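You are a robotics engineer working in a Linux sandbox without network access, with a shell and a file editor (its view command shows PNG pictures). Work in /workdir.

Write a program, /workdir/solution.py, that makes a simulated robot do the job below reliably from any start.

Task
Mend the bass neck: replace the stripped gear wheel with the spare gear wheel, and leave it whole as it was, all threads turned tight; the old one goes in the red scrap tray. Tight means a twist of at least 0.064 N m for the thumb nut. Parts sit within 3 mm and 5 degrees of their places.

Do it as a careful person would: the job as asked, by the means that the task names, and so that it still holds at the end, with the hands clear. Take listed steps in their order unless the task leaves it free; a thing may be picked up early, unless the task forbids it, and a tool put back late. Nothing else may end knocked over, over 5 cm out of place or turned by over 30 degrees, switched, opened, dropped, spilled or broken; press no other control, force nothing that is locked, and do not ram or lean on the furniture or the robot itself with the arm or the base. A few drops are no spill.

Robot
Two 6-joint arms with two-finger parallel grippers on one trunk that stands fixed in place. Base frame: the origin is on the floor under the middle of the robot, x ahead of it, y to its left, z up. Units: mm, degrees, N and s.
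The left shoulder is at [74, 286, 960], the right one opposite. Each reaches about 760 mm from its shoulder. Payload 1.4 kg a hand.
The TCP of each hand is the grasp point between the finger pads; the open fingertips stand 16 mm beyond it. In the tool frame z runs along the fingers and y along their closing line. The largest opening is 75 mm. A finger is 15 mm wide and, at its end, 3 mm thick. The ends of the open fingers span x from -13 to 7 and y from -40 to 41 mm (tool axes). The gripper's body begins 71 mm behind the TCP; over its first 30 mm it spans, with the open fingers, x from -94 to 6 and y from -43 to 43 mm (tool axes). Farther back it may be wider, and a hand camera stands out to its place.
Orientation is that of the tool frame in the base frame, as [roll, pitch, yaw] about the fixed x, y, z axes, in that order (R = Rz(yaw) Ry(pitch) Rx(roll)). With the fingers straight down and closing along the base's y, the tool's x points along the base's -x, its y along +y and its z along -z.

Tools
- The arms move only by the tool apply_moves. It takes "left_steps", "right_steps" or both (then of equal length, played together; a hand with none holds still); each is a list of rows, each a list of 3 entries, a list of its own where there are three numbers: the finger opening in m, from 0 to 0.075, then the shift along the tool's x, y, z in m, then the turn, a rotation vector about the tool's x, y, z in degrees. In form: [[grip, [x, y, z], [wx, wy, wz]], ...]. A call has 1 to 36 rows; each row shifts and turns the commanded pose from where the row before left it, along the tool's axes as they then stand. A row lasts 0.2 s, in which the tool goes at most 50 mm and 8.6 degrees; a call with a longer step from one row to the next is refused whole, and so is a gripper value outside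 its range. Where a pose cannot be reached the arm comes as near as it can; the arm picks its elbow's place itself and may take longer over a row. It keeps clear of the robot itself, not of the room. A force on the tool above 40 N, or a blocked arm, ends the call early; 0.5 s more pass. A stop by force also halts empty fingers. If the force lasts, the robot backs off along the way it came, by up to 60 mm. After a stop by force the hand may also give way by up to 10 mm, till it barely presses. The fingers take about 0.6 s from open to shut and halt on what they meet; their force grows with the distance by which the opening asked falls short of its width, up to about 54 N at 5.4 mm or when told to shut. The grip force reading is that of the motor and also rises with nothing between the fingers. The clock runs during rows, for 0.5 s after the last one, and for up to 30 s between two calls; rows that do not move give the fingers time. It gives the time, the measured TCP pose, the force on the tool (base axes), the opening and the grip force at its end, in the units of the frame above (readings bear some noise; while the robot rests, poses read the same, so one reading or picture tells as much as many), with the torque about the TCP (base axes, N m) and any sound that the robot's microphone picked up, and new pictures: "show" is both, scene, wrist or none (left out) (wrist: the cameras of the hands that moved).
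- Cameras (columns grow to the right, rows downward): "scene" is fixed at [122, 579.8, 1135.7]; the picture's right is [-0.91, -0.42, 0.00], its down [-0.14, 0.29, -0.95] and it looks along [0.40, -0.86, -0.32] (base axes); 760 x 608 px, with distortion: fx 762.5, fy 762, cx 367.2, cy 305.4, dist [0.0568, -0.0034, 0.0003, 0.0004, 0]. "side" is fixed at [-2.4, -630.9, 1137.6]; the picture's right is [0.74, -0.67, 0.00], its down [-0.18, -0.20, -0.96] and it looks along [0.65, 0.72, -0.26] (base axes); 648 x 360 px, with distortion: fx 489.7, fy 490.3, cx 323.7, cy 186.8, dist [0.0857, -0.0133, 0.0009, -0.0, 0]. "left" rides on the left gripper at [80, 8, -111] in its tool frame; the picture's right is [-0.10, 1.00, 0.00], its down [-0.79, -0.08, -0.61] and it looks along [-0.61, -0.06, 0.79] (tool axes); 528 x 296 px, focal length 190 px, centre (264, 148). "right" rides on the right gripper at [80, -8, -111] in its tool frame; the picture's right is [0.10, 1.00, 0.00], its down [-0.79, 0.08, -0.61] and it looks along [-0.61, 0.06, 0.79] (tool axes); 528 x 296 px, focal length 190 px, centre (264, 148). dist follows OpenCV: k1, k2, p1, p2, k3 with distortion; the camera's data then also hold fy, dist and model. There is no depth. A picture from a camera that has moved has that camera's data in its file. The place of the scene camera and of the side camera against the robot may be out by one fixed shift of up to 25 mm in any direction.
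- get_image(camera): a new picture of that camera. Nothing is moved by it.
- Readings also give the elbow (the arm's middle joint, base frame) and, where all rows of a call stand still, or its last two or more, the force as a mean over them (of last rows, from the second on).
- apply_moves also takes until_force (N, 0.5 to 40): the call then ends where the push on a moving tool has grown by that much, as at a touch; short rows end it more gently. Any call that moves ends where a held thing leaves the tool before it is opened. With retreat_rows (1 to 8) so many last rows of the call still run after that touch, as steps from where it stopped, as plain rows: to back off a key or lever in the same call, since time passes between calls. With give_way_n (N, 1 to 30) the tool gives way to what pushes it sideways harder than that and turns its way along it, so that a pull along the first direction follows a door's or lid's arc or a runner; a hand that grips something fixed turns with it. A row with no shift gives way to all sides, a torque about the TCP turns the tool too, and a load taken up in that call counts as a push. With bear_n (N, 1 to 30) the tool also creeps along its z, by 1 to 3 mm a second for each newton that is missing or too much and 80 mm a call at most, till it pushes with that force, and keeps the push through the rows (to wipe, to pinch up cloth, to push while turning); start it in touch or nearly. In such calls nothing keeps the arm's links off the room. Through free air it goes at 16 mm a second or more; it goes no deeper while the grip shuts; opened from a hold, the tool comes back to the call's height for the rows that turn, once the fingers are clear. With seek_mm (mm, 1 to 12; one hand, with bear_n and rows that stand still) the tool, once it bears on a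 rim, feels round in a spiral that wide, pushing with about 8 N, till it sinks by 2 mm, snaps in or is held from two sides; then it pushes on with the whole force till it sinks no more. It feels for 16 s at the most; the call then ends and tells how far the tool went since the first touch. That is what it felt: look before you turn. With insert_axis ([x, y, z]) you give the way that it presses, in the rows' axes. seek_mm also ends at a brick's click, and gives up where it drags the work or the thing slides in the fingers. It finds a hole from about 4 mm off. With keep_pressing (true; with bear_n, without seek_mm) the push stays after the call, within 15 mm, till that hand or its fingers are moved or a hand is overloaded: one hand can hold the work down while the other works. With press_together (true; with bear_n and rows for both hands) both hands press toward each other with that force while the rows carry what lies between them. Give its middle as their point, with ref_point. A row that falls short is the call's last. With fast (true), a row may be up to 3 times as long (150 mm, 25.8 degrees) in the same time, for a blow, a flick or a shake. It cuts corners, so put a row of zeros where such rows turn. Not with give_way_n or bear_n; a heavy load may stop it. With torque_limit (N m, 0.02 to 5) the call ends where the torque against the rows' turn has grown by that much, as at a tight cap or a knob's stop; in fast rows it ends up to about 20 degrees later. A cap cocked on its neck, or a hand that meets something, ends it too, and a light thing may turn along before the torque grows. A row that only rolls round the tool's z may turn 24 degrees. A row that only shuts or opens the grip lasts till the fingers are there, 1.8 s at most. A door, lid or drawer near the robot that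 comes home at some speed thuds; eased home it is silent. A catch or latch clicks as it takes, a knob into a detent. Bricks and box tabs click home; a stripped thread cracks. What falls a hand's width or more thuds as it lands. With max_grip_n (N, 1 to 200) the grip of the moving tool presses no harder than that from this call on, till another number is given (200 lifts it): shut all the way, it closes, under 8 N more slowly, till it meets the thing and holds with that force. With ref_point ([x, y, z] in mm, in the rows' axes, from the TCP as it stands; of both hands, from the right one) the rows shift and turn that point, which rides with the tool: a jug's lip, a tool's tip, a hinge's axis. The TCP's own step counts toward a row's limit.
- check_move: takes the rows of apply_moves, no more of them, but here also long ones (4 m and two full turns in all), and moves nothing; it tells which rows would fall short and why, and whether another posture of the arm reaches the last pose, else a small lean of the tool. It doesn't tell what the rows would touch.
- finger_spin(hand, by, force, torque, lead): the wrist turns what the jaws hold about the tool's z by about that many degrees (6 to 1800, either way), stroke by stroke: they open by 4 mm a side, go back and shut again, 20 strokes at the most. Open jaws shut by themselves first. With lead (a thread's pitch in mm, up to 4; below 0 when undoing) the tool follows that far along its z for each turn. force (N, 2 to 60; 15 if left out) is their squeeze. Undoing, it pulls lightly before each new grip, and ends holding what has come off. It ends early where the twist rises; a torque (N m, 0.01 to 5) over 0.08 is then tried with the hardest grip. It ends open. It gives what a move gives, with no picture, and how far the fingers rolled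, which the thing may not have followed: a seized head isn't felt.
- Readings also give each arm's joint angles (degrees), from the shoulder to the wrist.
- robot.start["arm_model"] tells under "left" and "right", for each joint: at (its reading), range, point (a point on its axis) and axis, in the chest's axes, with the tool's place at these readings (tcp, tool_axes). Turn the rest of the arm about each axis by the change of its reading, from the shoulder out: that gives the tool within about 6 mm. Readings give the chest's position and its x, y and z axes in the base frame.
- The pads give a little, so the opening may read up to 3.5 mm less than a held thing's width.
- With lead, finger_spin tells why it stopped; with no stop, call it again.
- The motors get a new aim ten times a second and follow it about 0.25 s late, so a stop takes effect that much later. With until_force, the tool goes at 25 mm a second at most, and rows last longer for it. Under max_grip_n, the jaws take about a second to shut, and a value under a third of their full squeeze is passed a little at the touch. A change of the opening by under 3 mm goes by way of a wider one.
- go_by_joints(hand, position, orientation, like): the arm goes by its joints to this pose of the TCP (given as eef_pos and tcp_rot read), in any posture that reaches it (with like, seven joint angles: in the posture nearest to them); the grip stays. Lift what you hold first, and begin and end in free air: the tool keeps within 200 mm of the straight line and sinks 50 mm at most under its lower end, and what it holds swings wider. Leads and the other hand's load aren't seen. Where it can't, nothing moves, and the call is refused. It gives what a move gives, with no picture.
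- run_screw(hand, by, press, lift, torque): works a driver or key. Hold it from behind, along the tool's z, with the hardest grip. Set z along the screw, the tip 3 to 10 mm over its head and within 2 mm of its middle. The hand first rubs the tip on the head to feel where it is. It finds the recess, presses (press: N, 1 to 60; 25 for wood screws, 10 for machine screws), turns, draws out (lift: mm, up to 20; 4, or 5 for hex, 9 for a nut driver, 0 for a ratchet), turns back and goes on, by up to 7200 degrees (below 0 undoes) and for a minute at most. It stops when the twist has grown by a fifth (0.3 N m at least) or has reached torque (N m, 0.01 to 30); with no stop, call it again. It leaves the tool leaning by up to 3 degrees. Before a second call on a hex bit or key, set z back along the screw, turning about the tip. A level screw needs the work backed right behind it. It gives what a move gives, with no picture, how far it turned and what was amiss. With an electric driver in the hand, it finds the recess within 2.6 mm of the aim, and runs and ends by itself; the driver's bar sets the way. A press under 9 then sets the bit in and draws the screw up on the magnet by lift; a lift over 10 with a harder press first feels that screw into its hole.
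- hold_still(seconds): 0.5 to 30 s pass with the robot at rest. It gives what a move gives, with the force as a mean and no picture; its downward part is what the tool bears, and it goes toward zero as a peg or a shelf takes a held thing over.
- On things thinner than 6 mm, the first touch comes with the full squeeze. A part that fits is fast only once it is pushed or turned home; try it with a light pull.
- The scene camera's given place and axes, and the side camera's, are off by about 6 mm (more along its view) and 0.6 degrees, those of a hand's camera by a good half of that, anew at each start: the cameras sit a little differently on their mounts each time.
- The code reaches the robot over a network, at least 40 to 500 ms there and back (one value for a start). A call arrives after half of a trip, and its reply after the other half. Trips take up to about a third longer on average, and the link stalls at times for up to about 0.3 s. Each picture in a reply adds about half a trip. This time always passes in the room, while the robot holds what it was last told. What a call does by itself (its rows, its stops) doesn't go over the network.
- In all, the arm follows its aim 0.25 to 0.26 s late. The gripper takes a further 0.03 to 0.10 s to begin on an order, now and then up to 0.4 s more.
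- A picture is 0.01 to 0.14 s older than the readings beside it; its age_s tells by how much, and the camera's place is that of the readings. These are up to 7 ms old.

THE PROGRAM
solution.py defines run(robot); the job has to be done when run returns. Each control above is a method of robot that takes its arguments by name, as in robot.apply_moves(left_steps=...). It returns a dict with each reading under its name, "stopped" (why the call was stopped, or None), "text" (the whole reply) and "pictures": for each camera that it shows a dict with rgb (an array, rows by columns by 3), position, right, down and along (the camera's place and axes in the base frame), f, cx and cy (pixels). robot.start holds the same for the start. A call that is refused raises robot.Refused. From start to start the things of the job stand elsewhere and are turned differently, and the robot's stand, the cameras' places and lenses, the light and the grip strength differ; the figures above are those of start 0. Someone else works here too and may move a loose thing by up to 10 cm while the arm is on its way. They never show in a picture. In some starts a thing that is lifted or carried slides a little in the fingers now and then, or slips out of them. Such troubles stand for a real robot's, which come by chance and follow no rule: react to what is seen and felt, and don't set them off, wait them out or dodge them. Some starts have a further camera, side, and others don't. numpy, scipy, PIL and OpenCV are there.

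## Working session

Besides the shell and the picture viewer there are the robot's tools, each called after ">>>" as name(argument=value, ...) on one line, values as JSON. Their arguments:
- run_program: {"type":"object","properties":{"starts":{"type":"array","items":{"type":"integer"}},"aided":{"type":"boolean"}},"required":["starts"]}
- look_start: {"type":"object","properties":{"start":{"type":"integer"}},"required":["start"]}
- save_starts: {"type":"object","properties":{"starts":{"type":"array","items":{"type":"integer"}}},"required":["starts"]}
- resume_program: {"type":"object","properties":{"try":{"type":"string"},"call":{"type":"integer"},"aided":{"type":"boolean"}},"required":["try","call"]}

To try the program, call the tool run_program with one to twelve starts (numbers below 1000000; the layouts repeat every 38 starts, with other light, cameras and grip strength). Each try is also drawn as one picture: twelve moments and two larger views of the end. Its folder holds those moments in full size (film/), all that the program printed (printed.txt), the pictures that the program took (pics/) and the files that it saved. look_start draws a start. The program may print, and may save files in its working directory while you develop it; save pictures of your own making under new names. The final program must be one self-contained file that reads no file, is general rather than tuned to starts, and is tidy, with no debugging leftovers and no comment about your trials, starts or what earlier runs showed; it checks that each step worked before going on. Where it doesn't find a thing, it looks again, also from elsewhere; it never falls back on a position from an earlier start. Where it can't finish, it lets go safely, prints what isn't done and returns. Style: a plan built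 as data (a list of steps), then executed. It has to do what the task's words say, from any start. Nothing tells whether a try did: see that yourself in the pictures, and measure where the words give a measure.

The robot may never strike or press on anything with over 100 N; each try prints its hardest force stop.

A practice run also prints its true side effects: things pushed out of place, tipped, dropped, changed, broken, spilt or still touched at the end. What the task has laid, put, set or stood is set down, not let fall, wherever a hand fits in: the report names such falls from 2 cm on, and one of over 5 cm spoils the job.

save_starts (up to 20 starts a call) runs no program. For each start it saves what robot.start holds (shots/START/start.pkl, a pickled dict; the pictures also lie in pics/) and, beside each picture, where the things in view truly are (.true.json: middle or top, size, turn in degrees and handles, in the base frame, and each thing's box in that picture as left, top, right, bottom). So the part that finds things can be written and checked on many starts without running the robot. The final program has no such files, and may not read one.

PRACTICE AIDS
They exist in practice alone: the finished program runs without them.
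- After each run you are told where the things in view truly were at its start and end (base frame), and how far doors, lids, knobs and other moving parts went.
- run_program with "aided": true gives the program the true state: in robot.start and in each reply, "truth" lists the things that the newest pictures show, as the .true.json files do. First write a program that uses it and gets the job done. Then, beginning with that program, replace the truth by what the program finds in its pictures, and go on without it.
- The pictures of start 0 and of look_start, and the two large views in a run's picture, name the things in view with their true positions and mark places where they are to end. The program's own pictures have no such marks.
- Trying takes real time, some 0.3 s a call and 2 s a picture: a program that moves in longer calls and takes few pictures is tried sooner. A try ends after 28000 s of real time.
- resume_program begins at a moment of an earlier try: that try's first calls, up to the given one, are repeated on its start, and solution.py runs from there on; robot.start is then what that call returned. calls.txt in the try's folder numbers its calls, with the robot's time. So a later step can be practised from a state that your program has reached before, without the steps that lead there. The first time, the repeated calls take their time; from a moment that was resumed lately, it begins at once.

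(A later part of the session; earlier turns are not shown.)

```bash
cd /workdir && sed -n 1100,1400p cand_v6.py
```

```text
        for _, place, rot in sorted(choices, key=lambda choice: -choice[0]):
            if arm.room_at(place, rot) > 4 * DEG and self.risk(place + arm.hull(75) @ rot.T).sum() < 1.5:
                return place, rot
        raise OutOfReach(f"the {arm.side} hand has no view of {np.round(middle)}")

    def close_views(self, arm, points, rolls=(0, 70, -70)):
        """Views of these points from several sides."""
        for roll in rolls:
            with suppress(OutOfReach):
                yield self.travel(arm, *self.vantage(arm, points, roll * DEG), grip=None if arm.load else 75)

    def wide_views(self, arm):
        """Views of the whole bench."""
        for row in LOOKOUTS[arm.side]:
            with suppress(OutOfReach):
                yield self.travel(arm, *pose_from(row), grip=None if arm.load else 75)

    def views_of(self, points, arms):
        """Ever more views: first of these points, if there are any, then of the whole bench."""
        for arm in arms if points is not None else []:
            yield from self.close_views(arm, points)
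        for arm in arms:
            yield from self.wide_views(arm)

    def nearest_first(self, point):
        return sorted((self.right, self.left), key=lambda arm: length(point - arm.chain.points[0]))

    def locate(self, part, first=None):
        """Look for a loose part, and note where it lies."""
        last = self.places.get(part)
        middle = self.on_table(self.head.middle) if last is None else last
        arms = sorted(self.nearest_first(middle), key=lambda arm: arm is not first)
        for view in self.views_of(None if last is None else last + 50 * circle(12), arms):
            place = find_part(view, part, middle, 300)
            if place is not None:
                self.places[part] = place
                return
        raise Lost(f"the {part.name} is nowhere to be seen")

    def locate_tray(self, arms):
        for view in self.views_of(self.tray and self.tray.corners, arms):
            tray = Tray.find(view, self.on_table(self.head.middle))
            if tray:
                self.tray = tray
                return view
        raise Trouble("the red tray is nowhere to be seen")

    # -- loose parts

    def approach(self, part, way, opening):
        """Bring the hand to the door of a way. Tells whether it got there, with the part still in its place."""
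        arm, rot, planned = way.arm, way.rot, self.places[part]
        door = way.place + way.door - planned
        seen = find_part(self.travel(arm, planned + door, rot, opening), part, planned, 140)
        hidden = seen is None
        if hidden:
            self.locate(part, arm)
        else:
            self.places[part] = seen
        if length(self.places[part] - planned) > (20 if hidden else 12):
            return False
        door = door + self.places[part]
        if hidden:
            self.travel(arm, door, rot, opening)
        arm.settle(door, rot, step=15.0, show="wrist")
        if length(arm.pose()[0] - door) > 12:
            return False
        seen = self.glimpse(arm, part, self.places[part])
        if seen is None:
            return hidden or not self.looks_down(arm, self.places[part])
        moved, self.places[part] = length(seen - self.places[part]), seen
        return moved < 8

    @staticmethod
    def looks_down(arm, point):
        """Whether the hand's camera looks at a point steeply enough to tell how far away it is."""
        return unit(arm.view().place - point)[2] > 0.55

    def glimpse(self, arm, part, point):
        """Where the part lies near a point, if the hand's camera can tell."""
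        return find_part(arm.view(), part, point, 20) if self.looks_down(arm, point) else None

    def pick(self, part, way):
        """Pick a part off the mat, with the fingertips down at the mat. Tells whether that worked."""
        arm, rot, offset, opening = way.arm, way.rot, way.place - self.places[part], 2 * part.radius + 18
        if not self.approach(part, way, opening):
            return False
        place, sideways = self.places[part], length(way.door[:2]) > 0
        goal = place + offset - 7 * UP + TOUCH_DRIFT * at_height(rot[:, 0], 0)
        arm.way_out = (place + offset + way.door, rot) if sideways else None
        for again in range(4):
            if again or sideways:
                arm.tremble(goal + (7 + HOVER) * UP, rot)
            arm.tremble(goal, rot, size=0.6, show="wrist")
            if arm.lowest() > self.head.table + 12:
                return False
            seen = self.glimpse(arm, part, at_height(place, arm.lowest()))
            place = place if seen is None else seen
            miss = at_height(place + offset - arm.pose()[0], 0)
            if (np.abs(miss @ rot[:, :2]) < (2.2, 4.5)).all():
                break
            goal = goal + miss
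        arm.close()
        if not arm.holds(part):
            arm.open(opening)
            return False
        arm.load = Load(part, at_height(place, arm.lowest()), arm.pose())
        del self.places[part]
        return True

    def best_way(self, part, arm, leans):
        """The best way to a loose part: with this hand and these leans, or else with any; and whether it is the former."""
        point, opening = self.places[part], 2 * part.radius + 18
        choices = [(way.cost, way, True) for way in self.ways_to(arm, point, opening, part, leans)[:1]]
        if not choices or choices[0][0] > 8:
            choices += [(way.cost + 6, way, False)
                        for helper in (self.right, self.left) for way in self.ways_to(helper, point, opening, part)[:1]]
        if not choices:
            raise Trouble(f"no hand reaches the {part.name}")
        return min(choices, key=lambda choice: choice[0])[1:]

    def look_round(self, part, arm, leans):
        """Look at a part from more sides, until there is a clear way to it."""
        place = self.places[part]
        for view in self.views_of(place + 50 * circle(12), self.nearest_first(place)[:1]):
            seen = find_part(view, part, place, 140) if length(view.place - place) < 300 else None
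            self.places[part] = self.places[part] if seen is None else seen
            if self.best_way(part, arm, leans)[0].risk < 4:
                return

    def take(self, part, arm, leans):
        """Get a loose part into this hand; where it can't reach, any hand first brings the part nearer."""
        looked = None
        for _ in range(7):
            if part not in self.places:
                self.locate(part)
            way, direct = self.best_way(part, arm, leans)
            if way.risk > 4 and (looked is None or length(looked - self.places[part]) > 20):
                self.look_round(part, arm, leans)
                looked, (way, direct) = self.places[part], self.best_way(part, arm, leans)
            if way.risk > MOST_RISK:
                raise Trouble(f"no hand can get at the {part.name}")
            if self.pick(part, way):
                if direct:
                    return
                self.lay_aside(way.arm)
            else:
                self.failed.append(way)
        raise Trouble(f"the {part.name} could not be picked up")

    def free_spots(self):
        """Clear places on the mat near the work, the best first."""
        line = np.arange(-260, 261, 4.0)
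        points = self.on_table(self.head.work) + np.stack(np.meshgrid(line, line, 1.0), -1)[:, :, 0]
        room = 4 * ndimage.distance_transform_edt(self.risk(points) == 0)
        keys = self.head.both_halves(KEYS, self.head.end)
        to_keys = np.linalg.norm((points[..., None, :] - keys)[..., :2], axis=-1).min(-1)
        score = np.minimum(room, 36) - 0.06 * np.linalg.norm(points - self.head.work, axis=-1)
        score -= 0.2 * (np.maximum(0, 110 - to_keys) + np.maximum(0, TRUNK_FRONT + 125 - points[..., 0]))
        for arm, most in ((self.right, 460), (self.left, 500)):
            score[np.linalg.norm((points - arm.chain.points[0])[..., :2], axis=-1) > most] = -99
        while score.max() > -15:
            best = points[np.unravel_index(score.argmax(), score.shape)]
            score[np.linalg.norm(points - best, axis=-1) < 18] = -99
            yield self.on_table(best)

    def lower(self, arm, point, rot, press):
        """Set the load down on a point, let go and rise."""
        part, points = arm.load.part, np.vstack([arm.load.rims(), arm.hull(arm.opening)]) @ rot.T
        place = at_height(point - rot @ arm.load.bottom, point[2] - points[:, 2].min())
        arm.settle(place + 16 * UP, rot, step=15.0)
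        arm.go(place - press * UP, rot, step=4.0)
        arm.open(2 * part.radius + 16)
        self.places[part] = self.on_table(point)
        self.rise(arm)

    def lay_aside(self, arm):
        """Lay the load on a clear spot of the mat that both hands can reach."""
        part, choices = arm.load.part, []
        opening = 2 * part.radius + 18
        for rank, spot in enumerate(itertools.islice(self.free_spots(), 8)):
            again = self.ways_to(self.right, spot, opening, leans=(0,))
            for way in self.ways_to(arm, spot, opening) if again else []:
                tilt = np.arccos(min(1.0, (way.rot @ arm.load.axes)[2, 2]))
                if tilt < 35 * DEG and way.risk < MOST_RISK:
                    choices.append((way.cost + again[0].cost + tilt / (8 * DEG) + 0.7 * rank, spot, way.place, way.rot))
            if choices and min(choice[0] for choice in choices) < 0.7 * rank + 1.5:
                break
        taken = []
        for _, spot, place, rot in sorted(choices, key=lambda choice: choice[0]):
            if any(length(spot - other) < 1 for other in taken):
                continue
            view = self.travel(arm, place, rot)
            mat, valid, points = view.from_above(mat_mask(view), spot, 24)
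            if (valid & (mat < 0.5) & (np.linalg.norm(points - spot, axis=-1) < 24)).sum() < 60:
                self.lower(arm, spot, rot, 5.0)
                return
            taken.append(spot)
        raise Trouble(f"there is no room on the mat for the {part.name}")

    def recover(self):
        """After a trouble: note what was lost, lay down what is held, and get the hands off the work."""
        for arm in (self.right, self.left):
            if arm.load and not arm.holds(arm.load.part):
                self.places[arm.load.part] = self.on_table(arm.tips())
                arm.open(30)
            if not arm.load and arm.grip == 0:
                arm.open(min(75.0, arm.opening + 14))
            self.rise(arm)
            if arm.load:
                self.lay_aside(arm)


# ---------------------------------------------------------------- the repair

class Repair(Bench):
    """The steps of the job. Each checks its result, raises Trouble if that is wrong, and may be repeated."""

    def __init__(self, robot):
        super().__init__(robot)
        self.strokes = 0        # half turns by which the nut is undone
        self.idle_twists = []   # what the wrist's own friction reads as

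    def tcp_at(self, depth):
        """The place of the upright TCP over the stud with the fingertips so far below the top of the stack."""
        return self.head.work + (TIP - depth) * UP

    def stroke_ends(self):
        bearing = self.right.bearing(self.head.work)
        return bearing - 90 * DEG, bearing + 90 * DEG

    def grip_axes(self, part):
        """Gear wheels are gripped across the neck, clear of the worm; the washer along it, in full view."""
        if part is NUT:
            return pointing(self.stroke_ends()[1])
        bearing = self.right.bearing(self.head.work)
        heading = self.head.heading + (90 * DEG if part is WASHER else 0.0)
        return pointing(bearing + (heading - bearing + 90 * DEG) % np.pi - 90 * DEG)

    def find_head(self):
        arm, views = self.right, []
        for count, view in enumerate(self.wide_views(arm)):
            if not self.head:
                self.head = Head.find(view, arm.camera_doubt(view)[1])
                if not self.head or not self.head.sight(arm):
                    self.head = None
                    continue
            views.append(arm.view())
            if count >= 2:
                break
        if not self.head:
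            raise Trouble("the headstock is nowhere to be seen")
        self.head.pick_stripped(views + list(self.close_views(arm, self.head.rings(), (85, 0, -85))))
        self.head.find_end(self.space)

    def find_the_rest(self):
        list(self.close_views(self.left, self.head.rings(), (-60, 0, 60)))
        next(self.wide_views(self.left), None)
        if not self.left.sighted:
            raise Trouble("the left hand's camera doesn't find the tuners")
        middle = self.on_table(self.head.middle)
        to_spare = to_tray = np.inf
        for view, _ in self.space.views:
            tray, place = Tray.find(view, middle), find_part(view, SPARE, middle, 300)
            if tray and length(view.place - tray.middle) < to_tray:
                to_tray, self.tray = length(view.place - tray.middle), tray
            if place is not None and length(view.place - place) < to_spare:
                to_spare, self.places[SPARE] = length(view.place - place), place
        if not self.tray:
            self.locate_tray([self.left, self.right])
        if SPARE not in self.places:
            self.locate(SPARE)

    def follow_neck(self):
        """Find the headstock anew, in case that someone has moved it."""
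        for view in self.wide_views(self.right):
            found = Head.find(view, self.right.camera_doubt(view)[1])
            if found:
                self.head.move(view.on_plane(view.project(found.middle), self.head.middle[2]), found.heading)
                self.space = Space()
                for arm in (self.right, self.left):
                    arm.mistrust()
                list(self.close_views(self.right, self.head.rings(), (85, 0, -85)))
                return

    def over_stud(self, rot, opening=None):
        arm = self.right
        self.travel(arm, self.tcp_at(0), rot, opening)
        self.reach(arm, self.tcp_at(-8), rot, 2.5)
        if not self.head.sight(arm):
            self.follow_neck()
            raise Trouble("the tuners are not where they were")

    def grip_nut(self, heading, force):
        arm, depth = self.right, NUT.seat - 1 - min(0.5 * self.strokes, 6.0)
        self.reach(arm, self.tcp_at(depth), pointing(heading), np.array([2.0, 2.0, 1.5]))
        arm.close(force)
        if not arm.holds(NUT):
            raise Trouble("the thumb nut is not between the fingers")
        return depth
```

```bash
cd /workdir && sed -n 1400,1645p cand_v6.py
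```

```text
    def nut_is_loose(self, heading):
        """Pull lightly at the nut, and once more if it follows; if it stays, ease off again."""
        arm = self.right
        start = at_height(arm.pose(arm.aim)[0], arm.pose()[0][2])
        for pull in (10.0, 16.0):
            arm.tremble(start + pull * UP, pointing(heading))
            if arm.pose()[0][2] < start[2] + pull - 6:
                arm.go(start, pointing(heading))
                return False
        return True

    def unscrew(self):
        arm, (first, last) = self.right, self.stroke_ends()
        self.over_stud(pointing(first), 34)
        self.head.marks = self.head.others
        for _ in range(24):
            depth = self.grip_nut(first, 30)
            arm.swing(self.tcp_at(depth), (first, last), rise=2.0)
            self.strokes += 1
            bottom, pose = self.head.work - (NUT.seat - min(0.5 * self.strokes, 7.0)) * UP, arm.pose()
            if self.nut_is_loose(last):
                arm.load = Load(NUT, bottom, pose)
                arm.close()
                return
            arm.open(34)
            arm.swing(self.tcp_at(depth - 2), (last, first))
        raise Trouble("the thumb nut doesn't come off")

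    def lift_off(self, part):
        arm, rot, opening = self.right, self.grip_axes(part), 2 * part.radius + 12
        self.over_stud(rot, opening)
        depth = part.seat - 1.5
        for _ in range(3):
            self.reach(arm, self.tcp_at(depth), rot, np.array([1.5, 1.5, 0.9]))
            arm.close()
            if arm.holds(part):
                arm.load = Load(part, self.head.work - part.seat * UP, arm.pose())
                arm.go(self.tcp_at(-14), rot, step=4.0)
                return
            depth += -1.0 if arm.opening > 2 * part.radius else 1.0
            arm.open(opening)
        raise Trouble(f"the {part.name} is not on the stud")

    def take_off(self, part):
        """Take a part off the stud and lay it on the mat. A part that has slipped may be there already."""
        strayed = length((self.places.get(part, self.head.work) - self.head.work)[:2]) > 15
        if strayed or (self.attempt and self.attempt % 2 == 0):
            with suppress(Lost):
                return self.locate(part)
        self.unscrew() if part is NUT else self.lift_off(part)
        self.places.pop(part, None)
        self.lay_aside(self.right)
        self.check_laid(self.right, part)

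    def check_laid(self, arm, part):
        place = find_part(arm.view(), part, self.places[part], 40)
        if place is None:
            raise Trouble(f"the {part.name} is not where it was laid")
        self.places[part] = place

    def weigh_up(self):
        """Measure once more, against the mat, how the load sits in the fingers. Tells whether it sits well."""
        arm, load = self.right, self.right.load
        up = load.part.height * load.axes[:, 2]
        top, share = fit_part(arm.hand_view(), load.part, load.bottom + up, (3.0, 0.4, 0.01), load.axes)
        slid = top - up - load.bottom
        load.bottom = load.bottom + slid / 2
        return share > 0.45 and length(slid) < 4.0 and abs(load.bottom[0]) < 4.5

    def set_on_stud(self, part, rot):
        """Set the load on the stud's end and feel for its hole, with a light push.

        Gives the TCP's place with the load on the stud's end, and whether it has sunk deeper.
        """
        arm = self.right
        level = self.head.work - UP - rot @ arm.load.bottom
        self.reach(arm, level + 9 * UP, rot, np.array([1.2, 1.2, 3.0]))
        goal = level - 6 * UP
        for radius in (0.0, 0.0, 0.0) if part is NUT else (0.0, 1.5, 2.5, 2.5, 3.5, 3.5):
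            arm.tremble(goal, rot, radius, size=1.5, show="wrist")
            self.head.sight(arm)
            miss = level - arm.pose()[0]
            if miss[2] > 3 or (part is NUT and length(miss[:2]) < 1.2):
                break
            goal = goal + 0.8 * at_height(miss, 0)
        return level, miss[2] > 3

    def slide_on(self, part):
        arm, rot = self.right, self.grip_axes(part)
        self.over_stud(rot)
        for _ in range(2):
            level, sunk = self.set_on_stud(part, rot)
            if sunk:
                seated = at_height(arm.pose()[0], level[2] + 1 - part.seat)
                arm.tremble(seated - 4 * UP, rot, size=1.5)
                if arm.pose()[0][2] < seated[2] + 3:
                    arm.open(2 * part.radius + 14)
                    return
            arm.go(level + 16 * UP, rot, step=4.0)
        raise Trouble(f"the {part.name} doesn't go onto the stud")

    def start_thread(self):
        arm, (first, last) = self.right, self.stroke_ends()
        self.over_stud(pointing(last))
        for _ in range(3):
            level, _ = self.set_on_stud(NUT, pointing(last))
            depth = self.head.work[2] + TIP - level[2]
            arm.swing(self.tcp_at(depth + 6), (last, first), round_point=arm.load.bottom)
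            if not self.nut_is_loose(first):
                arm.open(34)
                self.strokes = max(self.strokes - 1, 10)
                return
            arm.swing(self.tcp_at(-15), (first, last))
        raise Trouble("the thumb nut doesn't take the thread")

    def put_on(self, part):
        """Fetch a part from the mat and put it on the stud."""
        arm = self.right
        if not (self.attempt and part not in self.places):
            self.take(part, arm, (0,))
            place, rot = arm.pose()
            arm.go(place + 45 * UP, rot, step=10.0, show="wrist")
            if not self.weigh_up():
                raise Trouble(f"the {part.name} sits badly in the fingers")
            self.start_thread() if part is NUT else self.slide_on(part)
        if part is not NUT:
            self.over_stud(self.grip_axes(WASHER), 40)
            if not self.head.shows(arm.view(), part):
                self.places[part] = self.on_table(self.head.work)
                raise Trouble(f"the {part.name} is not on the stud")

    def nut_is_tight(self):
        """With the hardest grip, turn on in small steps until the twist is well over what is asked."""
        arm, heading = self.right, self.right.bearing(self.head.work) + 30 * DEG
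        depth = self.grip_nut(heading, 200)
        idle = np.clip(np.median(self.idle_twists or [0.0]), 0.04, 0.3)
        for _ in range(20):
            arm.swing(self.tcp_at(depth), (heading, heading - 2.5 * DEG))
            heading -= 2.5 * DEG
            if arm.twist - idle > FIRM_TWIST:
                print(f"the thumb nut bears a twist of {arm.twist - idle:.2f} N m")
                break
        tight = arm.twist - idle > FIRM_TWIST
        arm.open(34)
        return tight

    def tighten(self):
        arm, (first, last) = self.right, self.stroke_ends()
        if arm.tips()[2] > self.head.work[2] + 5:
            self.over_stud(pointing(last), 34)
        for _ in range(24):
            arm.swing(self.tcp_at(1), (heading_of(arm.pose()[1]), last))
            depth, home = self.grip_nut(last, 15), False
            try:
                arm.swing(self.tcp_at(depth), (last, first), rise=-0.5, torque_limit=0.1)
                self.idle_twists.append(arm.twist)
                self.strokes = max(self.strokes - 1, 0)
            except Stopped:
                home = True
            arm.open(34)
            if (home or self.strokes < 1) and self.nut_is_tight():
                return
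        raise Trouble("the thumb nut doesn't get tight")

    def inspect(self):
        """The mended tuner has to stand as high as the others, on a brass wheel."""
        arm = self.right
        self.over_stud(self.grip_axes(WASHER), 60)
        higher = self.head.stands_higher(arm.view())
        if abs(higher) > 2.5:
            raise Trouble(f"the thumb nut stands {higher:.1f} mm higher than the others")

    def ways_to_tray(self, arm):
        return self.ways_to(arm, self.tray.floor, 40, leans=TRAY_LEANS)

    def in_tray(self, arm):
        return self.tray.holds(self.locate_tray([arm]), OLD)

    def scrap(self):
        """Lay the stripped gear wheel in the red tray."""
        if self.attempt and self.in_tray(self.left):
            return
        ways = self.ways_to_tray(self.left) + self.ways_to_tray(self.right)
        if not ways:
            raise Trouble("the red tray is out of reach")
        way = min(ways, key=lambda way: way.cost)
        arm, lean = way.arm, lean_of(way.rot) / DEG
        self.take(OLD, arm, [choice for choice in LEANS if lean - 36 < choice < max(lean - 10, 31)])
        for _ in range(3):
            self.locate_tray([arm])
            ways = [way for way in self.ways_to_tray(arm) if (way.rot @ arm.load.axes)[2, 2] > 0.6]
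            if not ways or ways[0].risk > MOST_RISK:
                raise Trouble("the red tray is out of this hand's reach")
            view = self.travel(arm, ways[0].place, ways[0].rot)
            if self.tray.still_there(view):
                self.lower(arm, self.tray.floor, ways[0].rot, 2.0)
                break
        if arm.load or not self.in_tray(arm):
            raise Trouble("the stripped gear wheel is not in the tray")
        del self.places[OLD]

    def withdraw(self):
        self.recover()
        for arm in (self.right, self.left):
            self.park(arm)


FIRM_TWIST = 0.18       # N m; the task asks for 0.064
ATTEMPTS = 5
PLAN = [
    ("find the tuner with the stripped gear wheel", Repair.find_head),
    ("find the spare gear wheel and the red tray", Repair.find_the_rest),
    ("take off the thumb nut", Repair.take_off, NUT),
    ("take off the washer", Repair.take_off, WASHER),
    ("take off the stripped gear wheel", Repair.take_off, OLD),
    ("put on the spare gear wheel", Repair.put_on, SPARE),
    ("put on the washer", Repair.put_on, WASHER),
    ("start the thumb nut", Repair.put_on, NUT),
    ("tighten the thumb nut", Repair.tighten),
    ("inspect the tuner", Repair.inspect),
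    ("lay the stripped gear wheel in the red tray", Repair.scrap),
]


def carry_out(job, title, step, *arguments):
    """Try a step until it has worked. Tells whether it did."""
    for job.attempt in range(ATTEMPTS):
        try:
            if job.attempt:
                job.recover()
            step(job, *arguments)
            print("done:", title)
            return True
        except Exception as trouble:
            print(f"trying to {title}: {trouble}")
    return False


def run(robot):
    job = Repair(robot)
    for number, step in enumerate(PLAN):
        if not carry_out(job, *step):
            print("NOT DONE:", "; ".join(title for title, *_ in PLAN[number:]))
            break
    carry_out(job, "take the hands away", Repair.withdraw)
```

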